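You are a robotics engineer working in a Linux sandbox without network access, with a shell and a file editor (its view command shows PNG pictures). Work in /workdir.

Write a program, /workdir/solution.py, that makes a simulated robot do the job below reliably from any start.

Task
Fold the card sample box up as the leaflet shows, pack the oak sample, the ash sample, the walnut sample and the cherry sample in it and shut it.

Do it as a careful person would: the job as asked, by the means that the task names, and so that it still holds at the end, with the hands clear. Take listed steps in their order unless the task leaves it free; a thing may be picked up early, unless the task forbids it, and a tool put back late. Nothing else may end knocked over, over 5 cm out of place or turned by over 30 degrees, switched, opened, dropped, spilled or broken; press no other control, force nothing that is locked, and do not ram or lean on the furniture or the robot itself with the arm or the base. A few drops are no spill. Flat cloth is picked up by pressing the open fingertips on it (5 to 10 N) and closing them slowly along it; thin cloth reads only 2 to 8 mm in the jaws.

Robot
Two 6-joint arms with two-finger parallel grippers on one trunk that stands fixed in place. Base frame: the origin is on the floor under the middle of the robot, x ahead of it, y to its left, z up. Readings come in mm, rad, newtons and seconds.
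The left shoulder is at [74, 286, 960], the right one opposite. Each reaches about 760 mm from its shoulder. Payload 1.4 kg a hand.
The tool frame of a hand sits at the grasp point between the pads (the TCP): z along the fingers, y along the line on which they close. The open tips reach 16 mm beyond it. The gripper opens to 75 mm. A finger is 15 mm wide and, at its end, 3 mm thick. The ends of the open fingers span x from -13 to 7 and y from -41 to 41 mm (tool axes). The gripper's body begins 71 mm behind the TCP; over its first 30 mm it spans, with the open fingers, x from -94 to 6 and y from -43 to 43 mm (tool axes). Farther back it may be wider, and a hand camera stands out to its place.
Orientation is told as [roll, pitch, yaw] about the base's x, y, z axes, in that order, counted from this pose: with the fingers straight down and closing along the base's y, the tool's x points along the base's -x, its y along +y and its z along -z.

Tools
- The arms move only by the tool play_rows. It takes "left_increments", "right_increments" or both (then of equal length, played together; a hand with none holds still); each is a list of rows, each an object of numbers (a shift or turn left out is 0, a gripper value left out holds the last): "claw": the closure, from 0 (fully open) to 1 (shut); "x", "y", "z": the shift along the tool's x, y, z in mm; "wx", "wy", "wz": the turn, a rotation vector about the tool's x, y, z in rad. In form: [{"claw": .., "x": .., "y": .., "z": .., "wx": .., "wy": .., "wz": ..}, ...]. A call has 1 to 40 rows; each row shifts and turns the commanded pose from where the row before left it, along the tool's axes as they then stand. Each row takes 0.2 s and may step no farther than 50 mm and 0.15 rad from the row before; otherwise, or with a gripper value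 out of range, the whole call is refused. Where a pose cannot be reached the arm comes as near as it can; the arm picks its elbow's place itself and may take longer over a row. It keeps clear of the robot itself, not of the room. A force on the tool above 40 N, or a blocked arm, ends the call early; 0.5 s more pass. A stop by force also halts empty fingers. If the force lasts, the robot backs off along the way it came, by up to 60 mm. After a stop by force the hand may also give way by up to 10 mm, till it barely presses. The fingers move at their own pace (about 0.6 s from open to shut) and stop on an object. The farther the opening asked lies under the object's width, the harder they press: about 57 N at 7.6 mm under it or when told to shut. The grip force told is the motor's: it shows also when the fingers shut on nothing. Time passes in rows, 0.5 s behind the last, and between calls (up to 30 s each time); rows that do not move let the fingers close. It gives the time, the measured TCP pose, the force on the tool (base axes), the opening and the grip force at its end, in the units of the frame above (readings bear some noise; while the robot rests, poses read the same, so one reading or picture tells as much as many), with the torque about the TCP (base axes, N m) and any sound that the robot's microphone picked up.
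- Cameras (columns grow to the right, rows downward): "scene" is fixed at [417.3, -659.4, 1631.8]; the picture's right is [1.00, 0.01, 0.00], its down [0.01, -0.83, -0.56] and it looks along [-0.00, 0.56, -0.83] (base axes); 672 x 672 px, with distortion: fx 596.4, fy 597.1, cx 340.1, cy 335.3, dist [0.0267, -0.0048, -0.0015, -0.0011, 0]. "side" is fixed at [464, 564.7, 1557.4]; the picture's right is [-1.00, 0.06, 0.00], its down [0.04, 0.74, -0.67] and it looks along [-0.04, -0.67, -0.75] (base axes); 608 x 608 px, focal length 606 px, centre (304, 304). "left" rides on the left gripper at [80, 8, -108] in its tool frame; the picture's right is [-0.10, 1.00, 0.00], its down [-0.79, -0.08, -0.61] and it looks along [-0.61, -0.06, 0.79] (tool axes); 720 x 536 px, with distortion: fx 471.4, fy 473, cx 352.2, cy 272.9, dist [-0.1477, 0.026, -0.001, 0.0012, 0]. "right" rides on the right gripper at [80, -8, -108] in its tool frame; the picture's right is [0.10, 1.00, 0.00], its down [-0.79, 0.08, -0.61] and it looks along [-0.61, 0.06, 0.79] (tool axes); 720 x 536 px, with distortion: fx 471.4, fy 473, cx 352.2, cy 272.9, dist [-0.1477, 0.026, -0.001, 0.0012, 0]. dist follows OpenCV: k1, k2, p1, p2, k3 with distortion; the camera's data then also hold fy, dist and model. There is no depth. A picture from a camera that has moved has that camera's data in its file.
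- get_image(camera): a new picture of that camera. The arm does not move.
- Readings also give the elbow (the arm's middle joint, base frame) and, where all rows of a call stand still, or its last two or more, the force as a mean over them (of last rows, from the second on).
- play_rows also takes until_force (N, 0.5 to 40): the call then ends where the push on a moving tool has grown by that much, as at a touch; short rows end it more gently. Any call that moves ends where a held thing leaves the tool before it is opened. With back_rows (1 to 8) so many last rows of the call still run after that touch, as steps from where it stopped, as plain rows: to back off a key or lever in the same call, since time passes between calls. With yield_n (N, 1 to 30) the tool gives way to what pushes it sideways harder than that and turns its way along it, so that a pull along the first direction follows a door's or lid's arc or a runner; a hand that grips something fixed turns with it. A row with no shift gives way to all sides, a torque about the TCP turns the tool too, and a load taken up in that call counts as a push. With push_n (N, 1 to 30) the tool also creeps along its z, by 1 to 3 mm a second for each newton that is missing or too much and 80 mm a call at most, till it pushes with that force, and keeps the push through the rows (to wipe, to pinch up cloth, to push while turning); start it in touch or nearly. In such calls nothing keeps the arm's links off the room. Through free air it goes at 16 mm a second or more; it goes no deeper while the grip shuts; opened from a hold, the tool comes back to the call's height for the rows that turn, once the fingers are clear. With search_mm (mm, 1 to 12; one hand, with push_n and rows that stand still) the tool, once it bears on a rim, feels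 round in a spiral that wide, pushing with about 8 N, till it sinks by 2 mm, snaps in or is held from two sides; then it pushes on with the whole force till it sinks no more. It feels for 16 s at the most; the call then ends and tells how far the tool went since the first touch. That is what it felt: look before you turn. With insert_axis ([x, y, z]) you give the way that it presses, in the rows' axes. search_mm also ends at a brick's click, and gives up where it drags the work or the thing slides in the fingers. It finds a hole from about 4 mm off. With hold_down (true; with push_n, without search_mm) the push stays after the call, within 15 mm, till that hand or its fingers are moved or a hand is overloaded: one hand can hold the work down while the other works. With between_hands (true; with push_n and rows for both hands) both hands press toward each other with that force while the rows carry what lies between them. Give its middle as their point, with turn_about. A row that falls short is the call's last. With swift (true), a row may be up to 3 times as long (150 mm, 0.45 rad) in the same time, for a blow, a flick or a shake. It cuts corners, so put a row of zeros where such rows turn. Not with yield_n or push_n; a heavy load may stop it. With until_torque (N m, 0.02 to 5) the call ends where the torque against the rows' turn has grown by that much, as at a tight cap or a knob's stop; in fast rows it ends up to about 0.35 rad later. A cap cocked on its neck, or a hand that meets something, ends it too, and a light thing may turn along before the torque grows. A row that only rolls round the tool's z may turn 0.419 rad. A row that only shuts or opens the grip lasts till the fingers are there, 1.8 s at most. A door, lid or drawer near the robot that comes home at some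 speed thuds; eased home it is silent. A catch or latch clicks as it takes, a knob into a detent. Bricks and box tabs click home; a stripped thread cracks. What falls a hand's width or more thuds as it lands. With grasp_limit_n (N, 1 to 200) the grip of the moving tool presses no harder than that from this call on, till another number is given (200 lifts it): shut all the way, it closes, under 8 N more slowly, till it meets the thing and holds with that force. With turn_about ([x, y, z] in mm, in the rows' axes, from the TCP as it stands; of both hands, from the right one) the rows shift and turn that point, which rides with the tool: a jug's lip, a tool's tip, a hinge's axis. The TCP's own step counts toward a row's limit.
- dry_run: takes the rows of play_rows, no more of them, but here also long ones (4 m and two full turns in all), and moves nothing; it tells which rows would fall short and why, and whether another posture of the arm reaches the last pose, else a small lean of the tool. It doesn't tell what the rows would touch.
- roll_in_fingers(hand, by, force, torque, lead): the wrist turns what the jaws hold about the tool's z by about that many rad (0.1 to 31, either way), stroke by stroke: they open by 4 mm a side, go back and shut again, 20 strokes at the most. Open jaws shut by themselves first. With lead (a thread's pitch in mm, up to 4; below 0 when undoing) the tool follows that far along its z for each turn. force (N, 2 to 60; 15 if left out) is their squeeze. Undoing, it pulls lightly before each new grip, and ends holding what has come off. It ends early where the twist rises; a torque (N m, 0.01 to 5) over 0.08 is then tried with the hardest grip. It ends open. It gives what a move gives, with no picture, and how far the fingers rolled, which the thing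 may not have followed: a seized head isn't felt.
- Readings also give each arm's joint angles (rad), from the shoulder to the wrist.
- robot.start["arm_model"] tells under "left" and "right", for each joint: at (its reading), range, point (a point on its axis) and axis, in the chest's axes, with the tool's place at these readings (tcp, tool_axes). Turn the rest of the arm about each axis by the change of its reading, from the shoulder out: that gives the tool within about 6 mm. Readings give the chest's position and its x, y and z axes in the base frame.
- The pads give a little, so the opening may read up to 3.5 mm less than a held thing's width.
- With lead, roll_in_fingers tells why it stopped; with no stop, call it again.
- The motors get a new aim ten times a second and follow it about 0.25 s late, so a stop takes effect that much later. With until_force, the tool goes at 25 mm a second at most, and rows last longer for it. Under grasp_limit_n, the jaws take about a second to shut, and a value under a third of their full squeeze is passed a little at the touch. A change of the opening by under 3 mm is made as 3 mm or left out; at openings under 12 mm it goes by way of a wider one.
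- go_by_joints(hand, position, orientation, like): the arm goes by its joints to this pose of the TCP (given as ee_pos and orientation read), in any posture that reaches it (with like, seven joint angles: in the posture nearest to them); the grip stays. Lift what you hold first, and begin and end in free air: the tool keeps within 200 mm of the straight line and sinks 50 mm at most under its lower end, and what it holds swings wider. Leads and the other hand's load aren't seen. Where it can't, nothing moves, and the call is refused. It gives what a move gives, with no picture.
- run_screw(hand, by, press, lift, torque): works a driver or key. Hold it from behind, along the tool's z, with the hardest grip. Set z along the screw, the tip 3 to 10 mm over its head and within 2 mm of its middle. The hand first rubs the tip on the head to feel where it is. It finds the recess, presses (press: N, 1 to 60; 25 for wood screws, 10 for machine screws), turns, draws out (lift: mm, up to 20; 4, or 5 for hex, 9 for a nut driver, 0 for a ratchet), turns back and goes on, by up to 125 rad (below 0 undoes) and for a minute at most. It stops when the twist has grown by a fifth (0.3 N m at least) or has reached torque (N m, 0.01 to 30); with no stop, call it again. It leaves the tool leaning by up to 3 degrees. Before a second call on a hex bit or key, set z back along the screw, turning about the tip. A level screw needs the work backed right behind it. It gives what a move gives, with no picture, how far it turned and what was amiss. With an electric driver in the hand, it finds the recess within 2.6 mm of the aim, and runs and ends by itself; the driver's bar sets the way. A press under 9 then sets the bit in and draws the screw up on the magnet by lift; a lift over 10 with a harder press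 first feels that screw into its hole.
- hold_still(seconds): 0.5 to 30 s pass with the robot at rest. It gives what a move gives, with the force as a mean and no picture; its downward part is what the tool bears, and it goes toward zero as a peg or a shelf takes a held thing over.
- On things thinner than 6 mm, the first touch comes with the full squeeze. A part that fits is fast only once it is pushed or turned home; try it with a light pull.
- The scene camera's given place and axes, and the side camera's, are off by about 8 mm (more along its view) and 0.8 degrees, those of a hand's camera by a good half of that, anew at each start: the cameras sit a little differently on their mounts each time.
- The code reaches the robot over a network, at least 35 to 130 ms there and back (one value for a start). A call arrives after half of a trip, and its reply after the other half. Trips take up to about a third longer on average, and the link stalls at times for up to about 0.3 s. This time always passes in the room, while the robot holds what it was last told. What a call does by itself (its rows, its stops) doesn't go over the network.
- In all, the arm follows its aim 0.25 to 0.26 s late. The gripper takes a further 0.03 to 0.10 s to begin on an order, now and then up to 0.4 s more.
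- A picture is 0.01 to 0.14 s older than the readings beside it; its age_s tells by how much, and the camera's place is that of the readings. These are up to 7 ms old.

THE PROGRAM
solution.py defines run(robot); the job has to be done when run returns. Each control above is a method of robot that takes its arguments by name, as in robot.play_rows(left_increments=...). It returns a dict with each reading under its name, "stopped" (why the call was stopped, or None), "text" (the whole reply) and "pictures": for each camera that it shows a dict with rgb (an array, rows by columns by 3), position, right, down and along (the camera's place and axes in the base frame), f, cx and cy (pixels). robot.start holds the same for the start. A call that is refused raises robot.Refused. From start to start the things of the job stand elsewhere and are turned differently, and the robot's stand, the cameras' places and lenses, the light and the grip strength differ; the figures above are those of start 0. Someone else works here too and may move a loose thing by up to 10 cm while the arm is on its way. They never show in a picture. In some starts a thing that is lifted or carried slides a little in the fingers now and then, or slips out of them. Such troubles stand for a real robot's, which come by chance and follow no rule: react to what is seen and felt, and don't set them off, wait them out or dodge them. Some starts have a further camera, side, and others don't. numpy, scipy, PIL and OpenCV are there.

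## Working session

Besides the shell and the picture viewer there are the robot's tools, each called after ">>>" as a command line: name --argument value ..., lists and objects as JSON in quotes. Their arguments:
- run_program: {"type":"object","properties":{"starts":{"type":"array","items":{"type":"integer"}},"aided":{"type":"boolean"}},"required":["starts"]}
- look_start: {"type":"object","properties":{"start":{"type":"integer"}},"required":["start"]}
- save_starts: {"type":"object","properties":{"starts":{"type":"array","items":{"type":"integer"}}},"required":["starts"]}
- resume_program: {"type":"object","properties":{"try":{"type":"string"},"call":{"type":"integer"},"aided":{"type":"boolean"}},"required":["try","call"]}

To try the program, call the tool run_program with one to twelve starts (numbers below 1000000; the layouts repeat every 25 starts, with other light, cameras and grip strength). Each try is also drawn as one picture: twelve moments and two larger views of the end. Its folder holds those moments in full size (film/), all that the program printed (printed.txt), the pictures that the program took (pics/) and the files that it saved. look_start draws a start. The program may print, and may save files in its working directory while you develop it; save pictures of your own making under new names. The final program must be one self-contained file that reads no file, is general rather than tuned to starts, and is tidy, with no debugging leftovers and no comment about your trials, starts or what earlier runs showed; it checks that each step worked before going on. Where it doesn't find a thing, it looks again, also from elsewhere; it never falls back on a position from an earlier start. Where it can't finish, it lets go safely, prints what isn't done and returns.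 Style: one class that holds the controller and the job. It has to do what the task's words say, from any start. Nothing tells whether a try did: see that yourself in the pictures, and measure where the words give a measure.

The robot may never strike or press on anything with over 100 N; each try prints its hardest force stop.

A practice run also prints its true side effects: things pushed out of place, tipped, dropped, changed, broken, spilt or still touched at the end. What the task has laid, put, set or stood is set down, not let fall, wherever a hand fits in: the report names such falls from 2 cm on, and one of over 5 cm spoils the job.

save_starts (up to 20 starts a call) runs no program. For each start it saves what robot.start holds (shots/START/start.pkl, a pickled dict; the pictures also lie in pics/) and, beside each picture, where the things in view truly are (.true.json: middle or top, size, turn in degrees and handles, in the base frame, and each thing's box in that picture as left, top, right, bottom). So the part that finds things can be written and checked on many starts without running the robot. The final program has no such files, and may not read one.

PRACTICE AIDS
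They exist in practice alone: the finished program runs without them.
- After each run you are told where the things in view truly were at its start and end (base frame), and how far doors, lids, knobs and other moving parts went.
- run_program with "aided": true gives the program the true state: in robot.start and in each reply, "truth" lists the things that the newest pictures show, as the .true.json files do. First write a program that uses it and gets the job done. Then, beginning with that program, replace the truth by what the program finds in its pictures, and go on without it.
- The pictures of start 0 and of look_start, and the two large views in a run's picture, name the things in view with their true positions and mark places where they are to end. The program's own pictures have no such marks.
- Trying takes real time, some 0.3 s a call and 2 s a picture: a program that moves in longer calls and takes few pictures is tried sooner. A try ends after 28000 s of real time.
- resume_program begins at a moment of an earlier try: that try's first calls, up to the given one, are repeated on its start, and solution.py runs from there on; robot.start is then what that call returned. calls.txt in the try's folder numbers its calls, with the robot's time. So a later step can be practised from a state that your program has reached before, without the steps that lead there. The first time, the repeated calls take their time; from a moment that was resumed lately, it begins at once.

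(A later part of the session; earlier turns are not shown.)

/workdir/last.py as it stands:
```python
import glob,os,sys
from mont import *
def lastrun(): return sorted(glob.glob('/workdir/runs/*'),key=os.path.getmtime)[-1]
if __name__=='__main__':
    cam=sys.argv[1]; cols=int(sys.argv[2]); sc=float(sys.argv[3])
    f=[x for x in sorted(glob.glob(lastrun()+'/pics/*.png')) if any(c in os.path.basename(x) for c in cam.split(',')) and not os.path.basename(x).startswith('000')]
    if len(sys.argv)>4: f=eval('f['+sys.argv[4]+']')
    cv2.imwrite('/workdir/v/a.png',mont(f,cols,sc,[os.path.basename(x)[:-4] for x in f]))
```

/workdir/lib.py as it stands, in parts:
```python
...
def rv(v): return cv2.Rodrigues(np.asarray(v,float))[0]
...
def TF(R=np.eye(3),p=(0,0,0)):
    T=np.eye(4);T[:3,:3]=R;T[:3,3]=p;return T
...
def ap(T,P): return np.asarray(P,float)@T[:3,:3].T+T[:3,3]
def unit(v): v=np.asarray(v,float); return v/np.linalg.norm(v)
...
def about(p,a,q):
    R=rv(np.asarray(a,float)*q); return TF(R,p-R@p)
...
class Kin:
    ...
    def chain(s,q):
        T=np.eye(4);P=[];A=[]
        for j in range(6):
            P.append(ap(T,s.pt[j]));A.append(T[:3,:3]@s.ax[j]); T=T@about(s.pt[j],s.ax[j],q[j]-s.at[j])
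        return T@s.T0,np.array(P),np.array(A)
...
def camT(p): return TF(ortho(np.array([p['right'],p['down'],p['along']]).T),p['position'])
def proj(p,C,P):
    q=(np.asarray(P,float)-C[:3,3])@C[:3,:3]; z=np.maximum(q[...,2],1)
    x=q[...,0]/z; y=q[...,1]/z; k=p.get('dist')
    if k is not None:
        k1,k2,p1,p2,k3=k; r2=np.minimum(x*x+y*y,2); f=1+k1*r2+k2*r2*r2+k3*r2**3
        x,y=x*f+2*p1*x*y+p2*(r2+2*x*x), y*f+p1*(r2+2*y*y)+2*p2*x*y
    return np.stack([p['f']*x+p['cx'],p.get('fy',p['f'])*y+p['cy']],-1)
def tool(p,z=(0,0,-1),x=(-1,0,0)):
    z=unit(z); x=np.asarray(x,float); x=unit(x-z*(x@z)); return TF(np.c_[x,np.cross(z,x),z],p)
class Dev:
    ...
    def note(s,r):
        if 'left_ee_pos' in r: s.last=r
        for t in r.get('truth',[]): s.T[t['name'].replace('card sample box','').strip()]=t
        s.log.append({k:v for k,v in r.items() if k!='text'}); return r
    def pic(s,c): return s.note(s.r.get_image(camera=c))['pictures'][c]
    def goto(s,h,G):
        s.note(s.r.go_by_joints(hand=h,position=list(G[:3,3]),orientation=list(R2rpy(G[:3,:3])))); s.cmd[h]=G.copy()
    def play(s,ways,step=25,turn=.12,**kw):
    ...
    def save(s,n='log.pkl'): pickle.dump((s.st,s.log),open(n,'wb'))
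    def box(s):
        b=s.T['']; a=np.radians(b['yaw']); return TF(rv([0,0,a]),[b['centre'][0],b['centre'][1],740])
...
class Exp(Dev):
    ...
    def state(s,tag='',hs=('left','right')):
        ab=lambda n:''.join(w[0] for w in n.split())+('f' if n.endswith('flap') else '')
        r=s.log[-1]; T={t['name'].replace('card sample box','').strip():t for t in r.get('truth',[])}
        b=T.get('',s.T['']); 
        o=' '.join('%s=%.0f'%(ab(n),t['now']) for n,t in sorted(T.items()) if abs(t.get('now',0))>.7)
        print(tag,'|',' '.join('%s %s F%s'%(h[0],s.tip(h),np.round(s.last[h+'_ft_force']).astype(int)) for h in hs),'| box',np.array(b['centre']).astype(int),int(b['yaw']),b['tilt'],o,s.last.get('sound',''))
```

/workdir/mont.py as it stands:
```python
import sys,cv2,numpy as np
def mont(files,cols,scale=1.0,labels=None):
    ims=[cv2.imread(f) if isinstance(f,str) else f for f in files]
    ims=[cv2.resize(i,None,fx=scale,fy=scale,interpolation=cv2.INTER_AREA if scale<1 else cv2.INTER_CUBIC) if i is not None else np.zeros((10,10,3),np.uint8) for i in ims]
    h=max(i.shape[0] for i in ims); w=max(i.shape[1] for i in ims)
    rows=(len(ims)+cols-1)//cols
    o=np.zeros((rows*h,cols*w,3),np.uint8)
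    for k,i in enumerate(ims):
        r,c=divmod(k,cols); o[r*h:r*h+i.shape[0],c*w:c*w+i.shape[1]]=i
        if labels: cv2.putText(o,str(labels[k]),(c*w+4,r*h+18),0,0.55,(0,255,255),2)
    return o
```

>>> run_program --starts '[1]' --aided true

```text
start 1: the program ran to its end; ended at 48 s after 35 calls; force stops 0; side effects: sample box is still touched; picture: runs/011_start1/film.png
truly, at the start (base frame, mm): card sample box middle [467.0, 1.0, 741.0], turned -1.0 degrees; oak sample middle [578.0, -382.0, 748.0], turned 118.0 degrees; card sample box inside top [467.0, 3.0, 743.0], turned -1.0 degrees; ash sample middle [425.0, -283.0, 748.0], turned -22.0 degrees; walnut sample middle [309.0, 160.0, 748.0], turned -68.0 degrees; cherry sample middle [510.0, 429.0, 748.0], turned 1.0 degrees; card sample box left back ear middle [352.0, 102.0, 741.0], turned to 0.0 degrees (shut 90.0, open 0.0); card sample box left side middle [351.0, 2.0, 741.0], turned to 0.0 degrees (shut 90.0, open 0.0); card sample box left lid wing middle [363.0, 201.0, 741.0], turned to 0.0 degrees (shut 90.0, open 0.0); card sample box back wall middle [467.0, 102.0, 741.0], turned to -0.0 degrees (shut 90.0, open 0.0); card sample box left front ear middle [350.0, -101.0, 741.0], turned to -0.0 degrees (shut 90.0, open 0.0); card sample box lid middle [468.0, 197.0, 741.0], turned to 0.0 degrees (shut 90.0, open 0.0); card sample box wall top middle [465.0, -127.0, 741.0], turned to -0.0 degrees (shut 90.0, open 0.0); card sample box inner wall middle [465.0, -154.0, 741.0], turned to 0.0 degrees (shut 90.0, open 0.0); card sample box front wall middle [466.0, -100.0, 741.0], turned to -0.0 degrees (shut 90.0, open 0.0); card sample box lid flap middle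 [469.0, 288.0, 741.0], turned to 0.0 degrees (shut 90.0, open 0.0)
truly, at the end (base frame, mm): card sample box middle [467.0, 1.0, 741.0], turned -1.0 degrees; oak sample middle [578.0, -382.0, 748.0], turned 118.0 degrees; card sample box inside top [467.0, 2.0, 743.0], turned -1.0 degrees; ash sample middle [425.0, -283.0, 748.0], turned -22.0 degrees; walnut sample middle [309.0, 160.0, 748.0], turned -68.0 degrees; cherry sample middle [510.0, 429.0, 748.0], turned 1.0 degrees; card sample box left side middle [351.0, 2.0, 742.0], turned to 0.0 degrees (shut 90.0, open 0.0); card sample box right side middle [583.0, -1.0, 741.0], turned to 0.0 degrees (shut 90.0, open 0.0); card sample box back wall middle [468.0, 101.0, 741.0], turned to 0.0 degrees (shut 90.0, open 0.0); card sample box left front ear middle [350.0, -101.0, 742.0], turned to 0.0 degrees (shut 90.0, open 0.0); card sample box right back ear middle [583.0, 100.0, 741.0], turned to 0.0 degrees (shut 90.0, open 0.0); card sample box front wall middle [466.0, -100.0, 741.0], turned to -0.0 degrees (shut 90.0, open 0.0); card sample box left back ear middle [352.0, 102.0, 742.0], turned to 0.0 degrees (shut 90.0, open 0.0); card sample box right front ear middle [581.0, -103.0, 742.0], turned to -0.0 degrees (shut 90.0, open 0.0); card sample box wall top middle [466.0, -128.0, 741.0], turned to -0.0 degrees (shut 90.0, open 0.0); card sample box inner wall middle [465.0, -155.0, 741.0], turned to -0.0 degrees (shut 90.0, open 0.0)
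truly, parts that move: card sample box left back ear turns from 90 (shut) to 0 (open) degrees: 0 at the start, 0 to 0 on the way, 0 at the end; card sample box left side turns from 90 (shut) to 0 (open) degrees: 0 at the start, 0 to 0 on the way, 0 at the end; card sample box left lid wing turns from 90 (shut) to 0 (open) degrees: 0 at the start, 0 to 0 on the way, 0 at the end; card sample box back wall turns from 90 (shut) to 0 (open) degrees: -0 at the start, -0 to -0 on the way, 0 at the end; card sample box left front ear turns from 90 (shut) to 0 (open) degrees: -0 at the start, -0 to -0 on the way, 0 at the end; card sample box lid turns from 90 (shut) to 0 (open) degrees: 0 at the start, 0 to 0 on the way, 0 at the end; card sample box wall top turns from 90 (shut) to 0 (open) degrees: -0 at the start, -0 to -0 on the way, -0 at the end; card sample box inner wall turns from 90 (shut) to 0 (open) degrees: 0 at the start, 0 to 0 on the way, -0 at the end
L -5 | l [32.4  9.6  3.9] F[ 2 -2  1] | box [467   1 741] -1 0  
L -35 | l [32.   9.6  1.7] F[-3  4 10] | box [467   1 741] -1 0  
dict_keys(['stopped', 'clock', 'left_ee_pos', 'left_orientation', 'left_ft_force', 'left_moment', 'left_finger_gap', 'left_grasp_force', 'left_joint angles', 'left_elbow', 'right_ee_pos', 'right_orientation', 'right_ft_force', 'right_moment', 'right_finger_gap', 'right_grasp_force', 'right_joint angles', 'right_elbow', "right joints allow a turn about the tool's z of", 'chest position', 'chest axes', 'truth', 'pictures'])
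R -5 | r [-156.4  -10.3    1.7] F[-1 -2  5] | box [467   1 741] -1 0  
R u-135 | r [-141.8   -9.5    1.7] F[-1 -1  2] | box [467   1 741] -1 0  
R u-125 | r [-138.4  -11.6    1.2] F[-8 -5  7] | box [467   1 741] -1 0  
R -125 2 | r [-138.3  -11.7    1.6] F[-6 -2  3] | box [467   1 741] -1 0  
R -125 8 | r [-138.3  -11.8    2.1] F[-5 -1  0] | box [467   1 741] -1 0  
R -125 14 | r [-138.1  -13.2    2.4] F[-4  0 -2] | box [467   1 741] -1 0  
R -124 20 | r [-131.2  -15.8    9.4] F[ 0  2 -3] | box [467   1 741] -1 0  
R -120 26 | r [-126.3  -12.9   15.7] F[ 0  1 -2] | box [467   1 741] -1 0  
R -110 30 | r [-114.7  -10.6   22. ] F[ 0  0 -2] | box [467   1 741] -1 0  
R -100 32 | r [-103.2  -10.9   27. ] F[-2 -1 -2] | box [467   1 741] -1 0  
R -90 34 | r [-92.9 -11.2  31.9] F[-3 -5  0] | box [467   1 741] -1 0  
R -80 34 | r [-79.5  -8.3  39.4] F[-3 -4  1] | box [467   1 741] -1 0  
R -70 30 | r [-71.3 -10.1  33.4] F[-5 -6  1] | box [467   1 741] -1 0  
R -80 34 | r [-76.6 -11.1  31.6] F[ 4  5 -2] | box [467   1 741] -1 0  
R -100 32 | r [-100.7  -11.8   25.2] F[ 4  4 -3] | box [467   1 741] -1 0  
R -120 25 | r [-122.4  -11.2   19.3] F[ 1 -2  0] | box [467   1 741] -1 0  
R -150 15 | r [-152.1  -12.2    9. ] F[ 1  3 -1] | box [467   1 741] -1 0  
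wait |  | box [467   1 741] -1 0  
wait |  | box [467   1 741] -1 0
```

```bash
cd /workdir; cat > solution.py <<'E'
import sys; sys.path.insert(0,'/workdir')
from lib import *
def run(robot):
    d=Exp(robot); d.B=d.box(); L,R='left','right'
    d.goto(L,tool([300,250,980])); d.goto(R,tool([300,-300,980]))
    d.pic('scene')
    zl=[0,-.3,-1]; xl=[0,1,0]
    d.goto(L,d.P(L,[40,10,100],zl,xl)); d.play({L:[(d.P(L,[40,10,15],zl,xl),0)]})
    d.play({L:[d.P(L,[40,10,-55],zl,xl)]}); d.state('L',[L])
    xr=[0,-1,0]
    d.play({R:[d.P(R,[-160,-120,100],[.2,0,-1],xr)]})
    for name,tilt,claw,at,push in [('closed12',.2,1,[0,0,16],25),('inner5',.1,0,[0,37.5,16],25),('inner20',.36,0,[0,37.5,16],25),('closed0',0,1,[0,0,16],25),('inner20hard',.36,0,[0,37.5,16],45),('inner45',.9,0,[0,37.5,16],35)]:
        zr=[tilt,0,-1]
        if tool([0,0,0],zr,xr)[0,1]*at[1]>0: at[1]=-at[1]
        P=lambda u,z:d.P(R,[u,-10,z],zr,xr,at)
        d.play({R:[(P(-155,30),claw),P(-152,-8)]}); d.play({R:[P(-139+push,-8)]},step=8); d.state(name,[R])
        for z in [5,15,25]:
            d.play({R:[P(-139+push,z)]},step=4); d.state('  z%d'%z,[R])
        if d.T['left side']['now']>3: break
    d.pic('right');d.pic('scene')
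    for u,z in [(-100,32),(-85,34),(-70,30),(-60,25),(-80,34),(-100,32),(-150,15)]:
        d.play({R:[P(u,z)]}); d.state('R %d %d'%(u,z),[R])
        if u in(-60,-150): d.pic('right');d.pic('scene')
    for k in range(2): d.note(robot.hold_still(seconds=10)); d.state('wait',[])
    d.save()
E
```

```text
(no output)
```

>>> run_program --starts '[1]' --aided true

```text
start 1: the program ran to its end; ended at 77 s after 52 calls; force stops 0; side effects: sample box is still touched; picture: runs/012_start1/film.png
truly, at the start (base frame, mm): card sample box middle [467.0, 1.0, 741.0], turned -1.0 degrees; oak sample middle [578.0, -382.0, 748.0], turned 118.0 degrees; card sample box inside top [467.0, 3.0, 743.0], turned -1.0 degrees; ash sample middle [425.0, -283.0, 748.0], turned -22.0 degrees; walnut sample middle [309.0, 160.0, 748.0], turned -68.0 degrees; cherry sample middle [510.0, 429.0, 748.0], turned 1.0 degrees; card sample box left back ear middle [352.0, 102.0, 741.0], turned to 0.0 degrees (shut 90.0, open 0.0); card sample box left side middle [351.0, 2.0, 741.0], turned to 0.0 degrees (shut 90.0, open 0.0); card sample box left lid wing middle [363.0, 201.0, 741.0], turned to 0.0 degrees (shut 90.0, open 0.0); card sample box back wall middle [467.0, 102.0, 741.0], turned to -0.0 degrees (shut 90.0, open 0.0); card sample box left front ear middle [350.0, -101.0, 741.0], turned to -0.0 degrees (shut 90.0, open 0.0); card sample box lid middle [468.0, 197.0, 741.0], turned to 0.0 degrees (shut 90.0, open 0.0); card sample box wall top middle [465.0, -127.0, 741.0], turned to -0.0 degrees (shut 90.0, open 0.0); card sample box inner wall middle [465.0, -154.0, 741.0], turned to 0.0 degrees (shut 90.0, open 0.0); card sample box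 front wall middle [466.0, -100.0, 741.0], turned to -0.0 degrees (shut 90.0, open 0.0); card sample box lid flap middle [469.0, 288.0, 741.0], turned to 0.0 degrees (shut 90.0, open 0.0)
truly, at the end (base frame, mm): card sample box middle [467.0, 0.0, 741.0], turned -1.0 degrees; oak sample middle [578.0, -382.0, 748.0], turned 118.0 degrees; card sample box inside top [467.0, 2.0, 743.0], turned -1.0 degrees; ash sample middle [425.0, -283.0, 748.0], turned -22.0 degrees; walnut sample middle [309.0, 160.0, 748.0], turned -68.0 degrees; cherry sample middle [510.0, 429.0, 748.0], turned 1.0 degrees; card sample box right side middle [583.0, -1.0, 741.0], turned to 0.0 degrees (shut 90.0, open 0.0); card sample box back wall middle [468.0, 101.0, 741.0], turned to 0.0 degrees (shut 90.0, open 0.0); card sample box right back ear middle [584.0, 99.0, 741.0], turned to 0.0 degrees (shut 90.0, open 0.0); card sample box front wall middle [466.0, -101.0, 741.0], turned to -0.0 degrees (shut 90.0, open 0.0); card sample box right front ear middle [581.0, -104.0, 742.0], turned to -0.0 degrees (shut 90.0, open 0.0); card sample box wall top middle [466.0, -128.0, 741.0], turned to -0.0 degrees (shut 90.0, open 0.0); card sample box left side middle [352.0, 2.0, 741.0], turned to 0.0 degrees (shut 90.0, open 0.0); card sample box inner wall middle [465.0, -155.0, 741.0], turned to 0.0 degrees (shut 90.0, open 0.0); card sample box left back ear middle [353.0, 102.0, 741.0], turned to 0.0 degrees (shut 90.0, open 0.0); card sample box lid middle [469.0, 197.0, 741.0], turned to -0.0 degrees (shut 90.0, open 0.0)
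truly, parts that move: card sample box left back ear turns from 90 (shut) to 0 (open) degrees: 0 at the start, 0 to 0 on the way, 0 at the end; card sample box left side turns from 90 (shut) to 0 (open) degrees: 0 at the start, 0 to 0 on the way, 0 at the end; card sample box left lid wing turns from 90 (shut) to 0 (open) degrees: 0 at the start, 0 to 0 on the way, 0 at the end; card sample box back wall turns from 90 (shut) to 0 (open) degrees: -0 at the start, -0 to -0 on the way, 0 at the end; card sample box left front ear turns from 90 (shut) to 0 (open) degrees: -0 at the start, -0 to -0 on the way, -0 at the end; card sample box lid turns from 90 (shut) to 0 (open) degrees: 0 at the start, 0 to 0 on the way, -0 at the end; card sample box wall top turns from 90 (shut) to 0 (open) degrees: -0 at the start, -0 to -0 on the way, -0 at the end; card sample box inner wall turns from 90 (shut) to 0 (open) degrees: 0 at the start, 0 to 0 on the way, 0 at the end
L | l [44.1  8.9  0.7] F[-9  6 15] | box [467   1 741] -1 0  
closed12 | r [-122.7  -73.    72.6] F[-2 -3  1] | box [467   1 741] -1 0  
  z5 | r [-123.8  -74.8   77.8] F[-2 -2 -1] | box [467   1 741] -1 0  
  z15 | r [-124.1  -75.2   84.2] F[ 0  0 -2] | box [467   1 741] -1 0  
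  z25 | r [-123.8  -75.5   94.6] F[-1  0 -2] | box [467   1 741] -1 0  
inner5 | r [-121.9  -74.3  108.7] F[-2  1 -1] | box [467   1 741] -1 0  
  z5 | r [-123.7  -76.5  111.8] F[-2 -1 -2] | box [467   1 741] -1 0  
  z15 | r [-124.6  -77.6  119.9] F[ 1  2 -3] | box [467   1 741] -1 0  
  z25 | r [-124.6  -77.6  128.8] F[-1  0 -2] | box [467   1 741] -1 0  
inner20 | r [-98.1 -76.8 134.5] F[-6 -4 -2] | box [467   1 741] -1 0  
  z5 | r [-94.  -73.9 146.2] F[-3 -2 -1] | box [467   1 741] -1 0  
  z15 | r [-92.7 -74.  154.5] F[-3 -2 -1] | box [467   1 741] -1 0  
  z25 | r [-91.5 -74.4 163.4] F[-3 -2 -2] | box [467   1 741] -1 0  
closed0 | r [-165.7  -78.   134.3] F[-3 -2  0] | box [467   1 741] -1 0  
  z5 | r [-162.3  -74.9  144. ] F[-4 -1 -1] | box [467   1 741] -1 0  
  z15 | r [-160.2  -74.4  153.4] F[-3 -2 -2] | box [467   1 741] -1 0  
  z25 | r [-158.6  -75.4  161.8] F[-2 -2 -2] | box [467   1 741] -1 0  
inner20hard | r [-109.2  -77.4  171.4] F[-4 -3 -2] | box [467   1 741] -1 0  
  z5 | r [-103.4  -74.5  183.9] F[-4 -3 -2] | box [467   1 741] -1 0  
  z15 | r [-101.1  -73.7  193.9] F[-4 -4 -2] | box [467   1 741] -1 0  
  z25 | r [-98.5 -73.9 204.3] F[-1 -1 -1] | box [467   1 741] -1 0  
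inner45 | r [-142.9  -79.6  188.6] F[-3 -6 -2] | box [467   1 741] -1 0  
  z5 | r [-138.1  -77.4  199.8] F[-2 -3 -2] | box [467   1 741] -1 0  
  z15 | r [-136.4  -75.8  209.5] F[-2 -2 -2] | box [467   1 741] -1 0  
  z25 | r [-134.5  -76.3  217.4] F[-1 -1 -2] | box [467   0 741] -1 0  
R -100 32 | r [-128.4  -75.9  227. ] F[-2 -2 -2] | box [467   0 741] -1 0  
R -85 34 | r [-115.7  -79.4  227.3] F[-4 -4 -3] | box [467   0 741] -1 0  
R -70 30 | r [-102.4  -79.9  220.8] F[-2 -1  0] | box [467   0 741] -1 0  
R -60 25 | r [-92.  -79.8 215.2] F[-1 -2  0] | box [467   0 741] -1 0  
R -80 34 | r [-106.6  -76.5  217.6] F[ 1 -1 -1] | box [467   0 741] -1 0  
R -100 32 | r [-124.7  -71.3  225.1] F[4 5 2] | box [467   0 741] -1 0  
R -150 15 | r [-179.2  -71.9  217.4] F[2 5 2] | box [467   0 741] -1 0  
wait |  | box [467   0 741] -1 0  
wait |  | box [467   0 741] -1 0
```

```bash
cd /workdir; python3 -c "
from last import *
from lib import *
st,log=pickle.load(open(lastrun()+'/log.pkl','rb'))
n=0
for i,r in enumerate(log[:16]):
    for k,v in r.items():
        if isinstance(v,str) and k!='text': print(i,k,':',v)
f=sorted(glob.glob(lastrun()+'/film/*'))
cv2.imwrite('v/a.png',mont([f[3],sorted(glob.glob(lastrun()+'/pics/*scene.png'))[2]],2,1))
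"
```

```text
3 taken : 
8 right hand out of reach, approached as far as the arm can : row 3 (row 3: the arm would meet the other arm; short by 10.0 mm and 0.0 rad)
13 right hand out of reach, approached as far as the arm can : row 1 (row 1: the arm would meet the other arm; short by 4.0 mm and 0.035 rad)
14 right hand out of reach, approached as far as the arm can : row 1 (row 1: the arm would meet the other arm; short by 7.0 mm and 0.0 rad)
```

View /workdir/v/a.png

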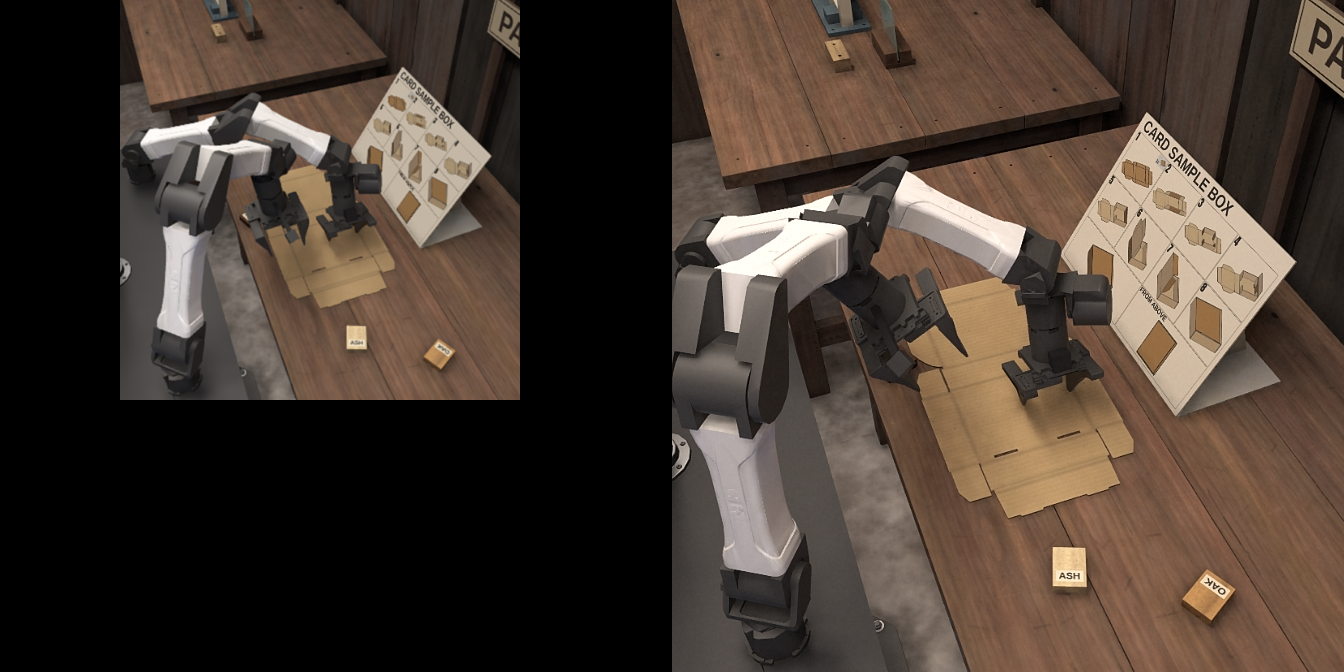

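```bash
cd /workdir; python3 - <<'E'
s=open('lib.py').read()
s=s.replace("""                break
        return r""","""                break
            short=[k+': '+v for k,v in r.items() if 'out of reach' in k]
            if short: print('SHORT',short); s.save(); raise RuntimeError('short')
        return r""")
open('lib.py','w').write(s)
E
cat > solution.py <<'E'
import sys; sys.path.insert(0,'/workdir')
from lib import *
def run(robot):
    d=Exp(robot); d.B=d.box(); L,R='left','right'
    d.goto(L,tool([300,250,980])); d.goto(R,tool([300,-300,980]))
    d.pic('scene')
    zl=[0,0,-1]; xl=[-1,0,0]
    d.goto(L,d.P(L,[0,90,100],zl,xl)); d.play({L:[(d.P(L,[0,90,15],zl,xl),1)]})
    d.play({L:[d.P(L,[0,90,-55],zl,xl)]}); d.state('L',[L])
    xr=[-1,0,0]
    d.play({R:[d.P(R,[0,-200,100],[0,0,-1],xr)]})
    for name,tilt,claw,at,push in [('closed12',.2,1,[0,0,16],25),('inner5',.1,0,[0,37.5,16],25),('inner20',.36,0,[0,37.5,16],25),('closed0',0,1,[0,0,16],25),('inner20hard',.36,0,[0,37.5,16],45),('inner45',.9,0,[0,37.5,16],35)]:
        zr=[0,tilt,-1]; at[1]=-at[1]
        P=lambda v,z:d.P(R,[0,v,z],zr,xr,at)
        d.play({R:[(P(-193,30),claw),P(-190,-8)]}); d.play({R:[P(-177+push,-8)]},step=8); d.state(name,[R])
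        for z in [12,25]:
            d.play({R:[P(-177+push,z)]},step=4); d.state('  z%d'%z,[R])
        if max(abs(d.T[n]['now']) for n in ['inner wall','front wall'])>3: break
    d.pic('right');d.pic('scene')
    for u,z in [(-130,45),(-100,55),(-70,55),(-50,45),(-90,55),(-150,45),(-200,25)]:
        d.play({R:[P(u,z)]}); d.state('R %d %d'%(u,z),[R])
        if u in(-50,-200): d.pic('right');d.pic('scene')
    for k in range(2): d.note(robot.hold_still(seconds=10)); d.state('wait',[])
    d.save()
E
```

```text
(no output)
```

>>> run_program --starts '[1]' --aided true

```text
start 1: the program ran to its end; ended at 80 s after 46 calls; force stops 1, the hardest at 40 N; side effects: sample box is still touched; picture: runs/013_start1/film.png
truly, at the start (base frame, mm): card sample box middle [467.0, 1.0, 741.0], turned -1.0 degrees; oak sample middle [578.0, -382.0, 748.0], turned 118.0 degrees; card sample box inside top [467.0, 3.0, 743.0], turned -1.0 degrees; ash sample middle [425.0, -283.0, 748.0], turned -22.0 degrees; walnut sample middle [309.0, 160.0, 748.0], turned -68.0 degrees; cherry sample middle [510.0, 429.0, 748.0], turned 1.0 degrees; card sample box left back ear middle [352.0, 102.0, 741.0], turned to 0.0 degrees (shut 90.0, open 0.0); card sample box left side middle [351.0, 2.0, 741.0], turned to 0.0 degrees (shut 90.0, open 0.0); card sample box left lid wing middle [363.0, 201.0, 741.0], turned to 0.0 degrees (shut 90.0, open 0.0); card sample box back wall middle [467.0, 102.0, 741.0], turned to -0.0 degrees (shut 90.0, open 0.0); card sample box left front ear middle [350.0, -101.0, 741.0], turned to -0.0 degrees (shut 90.0, open 0.0); card sample box lid middle [468.0, 197.0, 741.0], turned to 0.0 degrees (shut 90.0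, open 0.0); card sample box wall top middle [465.0, -127.0, 741.0], turned to -0.0 degrees (shut 90.0, open 0.0); card sample box inner wall middle [465.0, -154.0, 741.0], turned to 0.0 degrees (shut 90.0, open 0.0); card sample box front wall middle [466.0, -100.0, 741.0], turned to -0.0 degrees (shut 90.0, open 0.0); card sample box lid flap middle [469.0, 288.0, 741.0], turned to 0.0 degrees (shut 90.0, open 0.0)
truly, at the end (base frame, mm): card sample box middle [471.0, 50.0, 741.0], turned -2.0 degrees; oak sample middle [578.0, -382.0, 748.0], turned 118.0 degrees; card sample box inside top [471.0, 51.0, 743.0], turned -2.0 degrees; ash sample middle [425.0, -283.0, 748.0], turned -22.0 degrees; walnut sample middle [303.0, 167.0, 748.0], turned -52.0 degrees; cherry sample middle [510.0, 429.0, 748.0], turned 1.0 degrees; card sample box back wall middle [474.0, 150.0, 741.0], turned to -0.0 degrees (shut 90.0, open 0.0); card sample box inner wall middle [466.0, -105.0, 742.0], turned to -0.0 degrees (shut 90.0, open 0.0); card sample box wall top middle [467.0, -78.0, 742.0], turned to -0.1 degrees (shut 90.0, open 0.0); card sample box right side middle [586.0, 46.0, 742.0], turned to 0.2 degrees (shut 90.0, open 0.0); card sample box right back ear middle [589.0, 146.0, 742.0], turned to 0.8 degrees (shut 90.0, open 0.0); card sample box left side middle [355.0, 53.0, 742.0], turned to 0.2 degrees (shut 90.0, open 0.0); card sample box left back ear middle [359.0, 153.0, 742.0], turned to 0.8 degrees (shut 90.0, open 0.0); card sample box front wall middle [467.0, -51.0, 742.0], turned to 0.1 degrees (shut 90.0, open 0.0); card sample box lid middle [477.0, 246.0, 741.0], turned to 0.0 degrees (shut 90.0, open 0.0); card sample box right front ear middle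 [583.0, -56.0, 742.0], turned to 0.2 degrees (shut 90.0, open 0.0)
truly, parts that move: card sample box left back ear turns from 90 (shut) to 0 (open) degrees: 0 at the start, 0 to 1.1 on the way, 0.8 at the end; card sample box left side turns from 90 (shut) to 0 (open) degrees: 0 at the start, 0 to 0.2 on the way, 0.2 at the end; card sample box left lid wing turns from 90 (shut) to 0 (open) degrees: 0 at the start, 0 to 0 on the way, 0 at the end; card sample box back wall turns from 90 (shut) to 0 (open) degrees: -0 at the start, -0 to 1.2 on the way, -0 at the end; card sample box left front ear turns from 90 (shut) to 0 (open) degrees: -0 at the start, -0 to 0.2 on the way, 0.2 at the end; card sample box lid turns from 90 (shut) to 0 (open) degrees: 0 at the start, 0 to 0.1 on the way, 0 at the end; card sample box wall top turns from 90 (shut) to 0 (open) degrees: -0 at the start, -0.1 to 0.5 on the way, -0.1 at the end; card sample box inner wall turns from 90 (shut) to 0 (open) degrees: 0 at the start, 0 to 0.3 on the way, -0 at the end
L | l [ 4.3 89.6 -1.4] F[-8  4 17] | box [467   1 741] -1 0  
closed12 | r [   2.3 -176.2   -0. ] F[-5 -7  4] | box [467   1 742] -1 0  
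  z12 | r [   2.3 -176.4    2.9] F[-1 -6 -2] | box [467   1 742] -1 0 fw=1 
  z25 | r [   2.  -176.4    9.9] F[ 1 -5 -2] | box [467   1 743] -1 1 bw=1 fw=2 lbe=1 rbe=1 
STOPPED stopped in row 4 (left hand): the force on the tool passed its limit at 40 N (the readings are from after the stop); the commanded pose is now the measured one
inner5 | r [   0.5 -194.6    3.7] F[ 6  2 -2] | box [469  39 742] -2 0 lbe=1 rbe=1 
  z12 | r [  -3.7 -118.7   11.4] F[-6 -3  0] | box [471  50 742] -2 0 lbe=1 rbe=1 
  z25 | r [  -2.  -118.8   17.3] F[-1 -1 -3] | box [471  50 742] -2 0 lbe=1 rbe=1 
inner20 | r [   4.1 -127.2   13.1] F[-6 -3  1] | box [471  50 742] -2 0 lbe=1 rbe=1 
  z12 | r [  -1.7 -122.3   15.6] F[ 0  0 -1] | box [471  50 742] -2 0 lbe=1 rbe=1 
  z25 | r [  -1.8 -122.4   25.1] F[ 0  1 -2] | box [471  50 742] -2 0 lbe=1 rbe=1 
closed0 | r [   1.5 -158.2   -0.7] F[-4 -2  1] | box [471  50 742] -2 0 lbe=1 rbe=1 
  z12 | r [  -0.5 -157.3    4.4] F[-5 -2 -1] | box [471  50 742] -2 0 lbe=1 rbe=1 
  z25 | r [  -2.5 -158.1   13.5] F[ 0 -1 -2] | box [471  50 742] -2 0 lbe=1 rbe=1 
inner20hard | r [   4.  -106.7   13.6] F[-6 -2  0] | box [471  50 741] -2 0 lbe=1 rbe=1 
  z12 | r [  -0.4 -101.6   16.9] F[-1  0 -2] | box [471  50 741] -2 0 lbe=1 rbe=1 
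  z25 | r [  -1.5 -101.5   27. ] F[ 1 -1 -3] | box [471  50 741] -2 0 lbe=1 rbe=1 
inner45 | r [  11.4 -122.6   27.8] F[ 4 -4  4] | box [471  50 742] -2 0 lbe=1 rbe=1 
  z12 | r [   3.5 -116.5   28.5] F[ 2 -1 -2] | box [471  50 741] -2 0 lbe=1 rbe=1 
  z25 | r [   2.3 -116.8   40.9] F[ 3  0 -2] | box [471  50 741] -2 0 lbe=1 rbe=1 
R -130 45 | r [  -1.2 -105.8   58. ] F[-1  0 -2] | box [471  50 741] -2 0 lbe=1 rbe=1 
R -100 55 | r [ -4.2 -75.6  69.1] F[ 0 -1 -1] | box [471  50 741] -2 0 lbe=1 rbe=1 
R -70 55 | r [ -1.9 -43.5  80. ] F[-2 -1  0] | box [471  50 741] -2 0 lbe=1 rbe=1 
R -50 45 | r [ -0.  -22.2  79.6] F[-5 -1  2] | box [471  50 741] -2 0 lbe=1 rbe=1 
R -90 55 | r [  4.5 -61.2  73.2] F[ 9  2 -2] | box [471  50 741] -2 0 lbe=1 rbe=1 
R -150 45 | r [   3.8 -120.    64.5] F[ 4  0 -1] | box [471  50 741] -2 0 lbe=1 rbe=1 
R -200 25 | r [   4.9 -170.2   55.1] F[-4  1  2] | box [471  50 741] -2 0 lbe=1 rbe=1 
wait |  | box [471  50 741] -2 0 lbe=1 rbe=1 
wait |  | box [471  50 741] -2 0 lbe=1 rbe=1
```

```bash
cd /workdir
cat > model.py <<'E'
from lib import *
from scipy.spatial import ConvexHull
# box: name -> (parent, pivot(u,v), axis, polygon)
def _mir(P): return [(-u,v) for u,v in P]
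def _sym(P): return P+_mir(P)[::-1]
PAN={'base':(None,None,None,_sym([(91.6,-76.6),(91.6,76.6)]))}
for s,n in((1,'r'),(-1,'l')):
    m=(lambda P:P) if s>0 else _mir
    PAN[n+'s']=('base',(91.6*s,0),(0,-s,0),m([(91.6,-73.2),(139.4,-73.2),(139.4,73.2),(91.6,73.2)]))
    PAN[n+'fe']=(n+'s',(0,-73.2),(-1,0,0),m([(94.8,-73.2),(94.8,-133.1),(128,-133.1),(137.6,-112.5),(137.6,-73.2)]))
    PAN[n+'be']=(n+'s',(0,73.2),(1,0,0),m([(94.8,73.2),(137.6,73.2),(137.6,108.5),(128.3,129),(94.8,129)]))
PAN['fw']=('base',(0,-76.6),(-1,0,0),_sym([(91.5,-124.5),(91.5,-76.6)]))
PAN['wt']=('fw',(0,-124.5),(-1,0,0),_sym([(88.6,-131.4),(88.6,-124.5)]))
PAN['iw']=('wt',(0,-131.4),(-1,0,0),_sym([(85.7,-177.4),(88.6,-131.4)]))
PAN['bw']=('base',(0,76.6),(1,0,0),_sym([(91.5,76.6),(91.5,124.5)]))
PAN['l']=('bw',(0,124.5),(1,0,0),_sym([(87,124.5),(87,267.6)]))
PAN['lff']=('l',(0,267.6),(1,0,0),_sym([(82.5,267.6),(70.3,308.3)]))
for s,n in((1,'r'),(-1,'l')):
    m=(lambda P:P) if s>0 else _mir
    PAN[n+'lw']=('l',(87*s,0),(0,-s,0),m([(87,130),(101,135.6),(112,148),(120,161.5),(127,176),(127,246),(87,262)]))
def frames(ang):
    F={}
    for n,(par,pv,ax,poly) in PAN.items():
        F[n]=np.eye(4) if par is None else F[par]@about(np.array([*pv,1.5]),ax,np.radians(ang.get(n,0)))
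    return F
def panels(B,ang):
    return {n:ap(B@F,[(u,v,z) for z in(0,3) for u,v in PAN[n][3]]) for n,F in frames(ang).items()}
def finger(gap):
    out=[]
    for s in(1,-1):
        lv=[(16,-5,0,2.5),(-10,-29,.6,7),(-34,-52,1.8,16.5),(-47,-70,2.5,22),(-53,-94,3,24),(-68,-94,3,24)]
        for a,b in zip(lv,lv[1:]):
            out.append(np.array([(x,s*(gap/2+y),z) for z,x0,y0,y1 in(a,b) for x in(x0,6.5) for y in(y0,y1)]))
    return out
def boxpts(a,b): return np.array([(x,y,z) for x in(a[0],b[0]) for y in(a[1],b[1]) for z in(a[2],b[2])],float)
def cyl(a,b,r,n=10):
    a=np.array(a,float);b=np.array(b,float);d=unit(b-a);e=unit(np.cross(d,[.3,.5,.81]));f=np.cross(d,e)
    return np.array([p+r*(np.cos(t)*e+np.sin(t)*f) for p in(a,b) for t in np.arange(n)*2*np.pi/n])
def hand(h,gap):
    y=8 if h=='left' else -8
    return finger(gap)+[boxpts((-94,-43,-88),(6,43,-68)),cyl((-44,0,-88),(-44,0,-190),29),boxpts((-85,-15,-115),(-60,15,-88)),cyl((-20,0,-118),(85,y,-118),5),ap(TF(rv([0,-.657,0]),[89,y,-120]),boxpts((-12,-12,-12),(12,12,12)))]
def arm(K,q,h,gap):
    T,P,A=K.chain(q); out=[ap(T,p) for p in hand(h,gap)]
    o=A[4]*np.sign(A[4]@(P[4]-ap(T,[-44,0,-167])))
    d=unit(P[3]-P[2]); n=np.cross(A[2],d); n*=np.sign(n@(np.cross(A[2],unit(P[3]-P[2])))) ; up=np.cross(d,A[2]) if h=='left' or 1 else None
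    f=rv(A[2]*np.arctan2(60,245))@d; e=P[3]-245*f
    out+=[cyl(P[4]-o*5,P[4]+o*52,30),cyl(P[4]+o*12,P[4]+o*12+(P[3]-P[4]+o*40.5),24),cyl(P[3]-A[3]*36,P[3]+A[3]*36,33),cyl(e,P[3],32),np.r_[cyl(P[2]-A[2]*42,P[2]+A[2]*42,36),cyl(e+f*20-A[2]*42,e+f*20+A[2]*42,30)],cyl(P[1],P[2],33)]
    return out
def gjk(A,B):
    """distance between two convex hulls (0 if they overlap)"""
    from scipy.optimize import nnls
    D=(A[:,None]-B[None]).reshape(-1,3); w,_=nnls(np.r_[D.T,np.full((1,len(D)),1e3)],np.array([0,0,0,1e3])); return np.linalg.norm(D.T@w/w.sum())
def dist(As,Bs,cap=60):
    best=(cap,None,None); cb=[(b.mean(0),np.linalg.norm(b-b.mean(0),axis=1).max()) for b in Bs]
    for i,a in enumerate(As):
        c=a.mean(0); r=np.linalg.norm(a-c,axis=1).max()
        for j,b in enumerate(Bs):
            if np.linalg.norm(c-cb[j][0])-r-cb[j][1]<best[0]:
                x=gjk(a,b)
                if x<best[0]: best=(x,i,j)
    return best
def draw(groups,eye,at,size=500,scale=1.1,up=(0,0,1),label=''):
    d=unit(np.array(at,float)-eye); r=unit(np.cross(d,up)); dn=np.cross(d,r); R=np.array([r,dn,d])
    im=np.full((size,size,3),235,np.uint8); zb=np.full((size,size),1e9)
    for hulls,col in groups:
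        for H in hulls:
            Q=(H-at)@R.T*scale+[size/2,size/2,0]; ch=ConvexHull(Q)
            for s,e in zip(ch.simplices,ch.equations):
                if e[2]>-1e-3: continue
                t=Q[s]; x0,y0=np.maximum(t[:,:2].min(0).astype(int),0); x1,y1=np.minimum(t[:,:2].max(0).astype(int)+2,size)
                if x1<=x0 or y1<=y0: continue
                m=np.zeros((y1-y0,x1-x0),np.uint8); cv2.fillConvexPoly(m,np.round((t[:,:2]-[x0,y0])*8).astype(np.int32),1,shift=3)
                Y,X=np.mgrid[y0:y1,x0:x1]; z=np.clip(-(e[0]*X+e[1]*Y+e[3])/e[2],t[:,2].min(),t[:,2].max()); m=(m>0)&(z<zb[y0:y1,x0:x1])
                zb[y0:y1,x0:x1][m]=z[m]; im[y0:y1,x0:x1][m]=np.array(col)*(.35+.65*abs(e[:3]@unit([.35,.5,.8])))
    cv2.putText(im,label,(4,16),0,.5,(0,0,0),1); return im
E
python3 -c "
from model import *
from mont import mont
ims=[]
for i,c in [(1,'scene'),(0,'side'),(19,'scene')]:
    st=pickle.load(open(f'shots/{i}/start.pkl','rb')); p=st['pictures'][c]; im=(255*(p['rgb'][...,::-1]/255)**.6).astype(np.uint8).copy()
    for h in ['left','right']:
        K=Kin(st,h)
        for H in arm(K,K.at,h,75):
            cv2.polylines(im,[cv2.convexHull(proj(p,camT(p),H).astype(np.int32))],True,(0,255,0),1)
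    ims.append(im[:450])
cv2.imwrite('v/a.png',mont(ims,3,.95))
"
```

```text
(no output)
```

View /workdir/v/a.png

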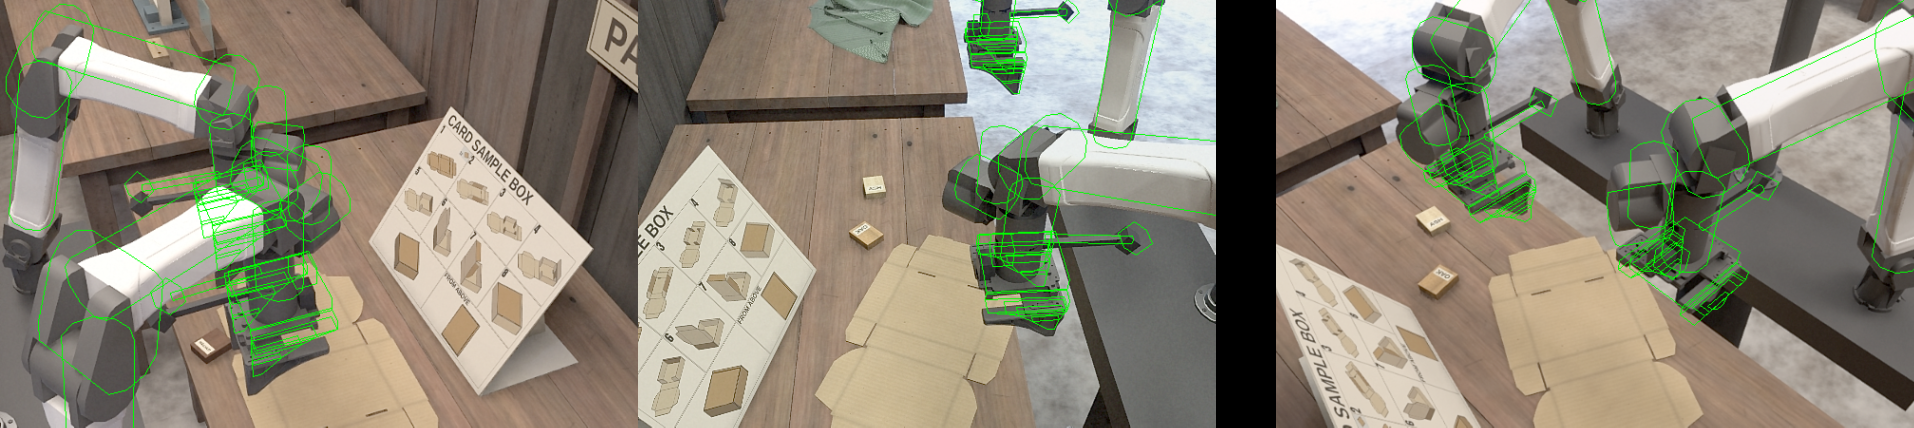

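```bash
cd /workdir; sed -i 's/e=P\[3\]-245\*f/e=P[2]+.45*(P[3]-245*f-P[2])/; s/cyl(P\[4\]-o\*5,P\[4\]+o\*52,30)/cyl(P[4]-o*5,P[4]+o*63,31)/' model.py; python3 -c "
from lib import *
from mont import mont
ims=[]
S=.3
Y,X=np.meshgrid(np.arange(650,-650,-1/S),np.arange(950,50,-1/S))
for i in range(25):
    st=pickle.load(open(f'shots/{i}/start.pkl','rb')); o=[]
    for c in ['scene','side']:
        p=st['pictures'][c]; uv=proj(p,camT(p),np.stack([X,Y,X*0+740],-1)).astype(np.float32)
        o.append(cv2.remap(p['rgb'][...,::-1],uv[...,0],uv[...,1],cv2.INTER_LINEAR))
    w=[(a[...,2].astype(int)-a[...,0]>14) for a in o]
    im=np.where((w[0]|(~w[1]&(o[0].sum(2)>0)))[...,None],o[0],o[1]).copy()
    for x in range(100,950,100): im[int((950-x)*S),::4]=(0,255,255) if x in(300,700) else (255,255,0)
    im[::4,int(650*S)]=(255,255,0)
    ims.append(im)
cv2.imwrite('v/a.png',mont(ims,5,1,list(range(25))))
"
```

```text
(no output)
```

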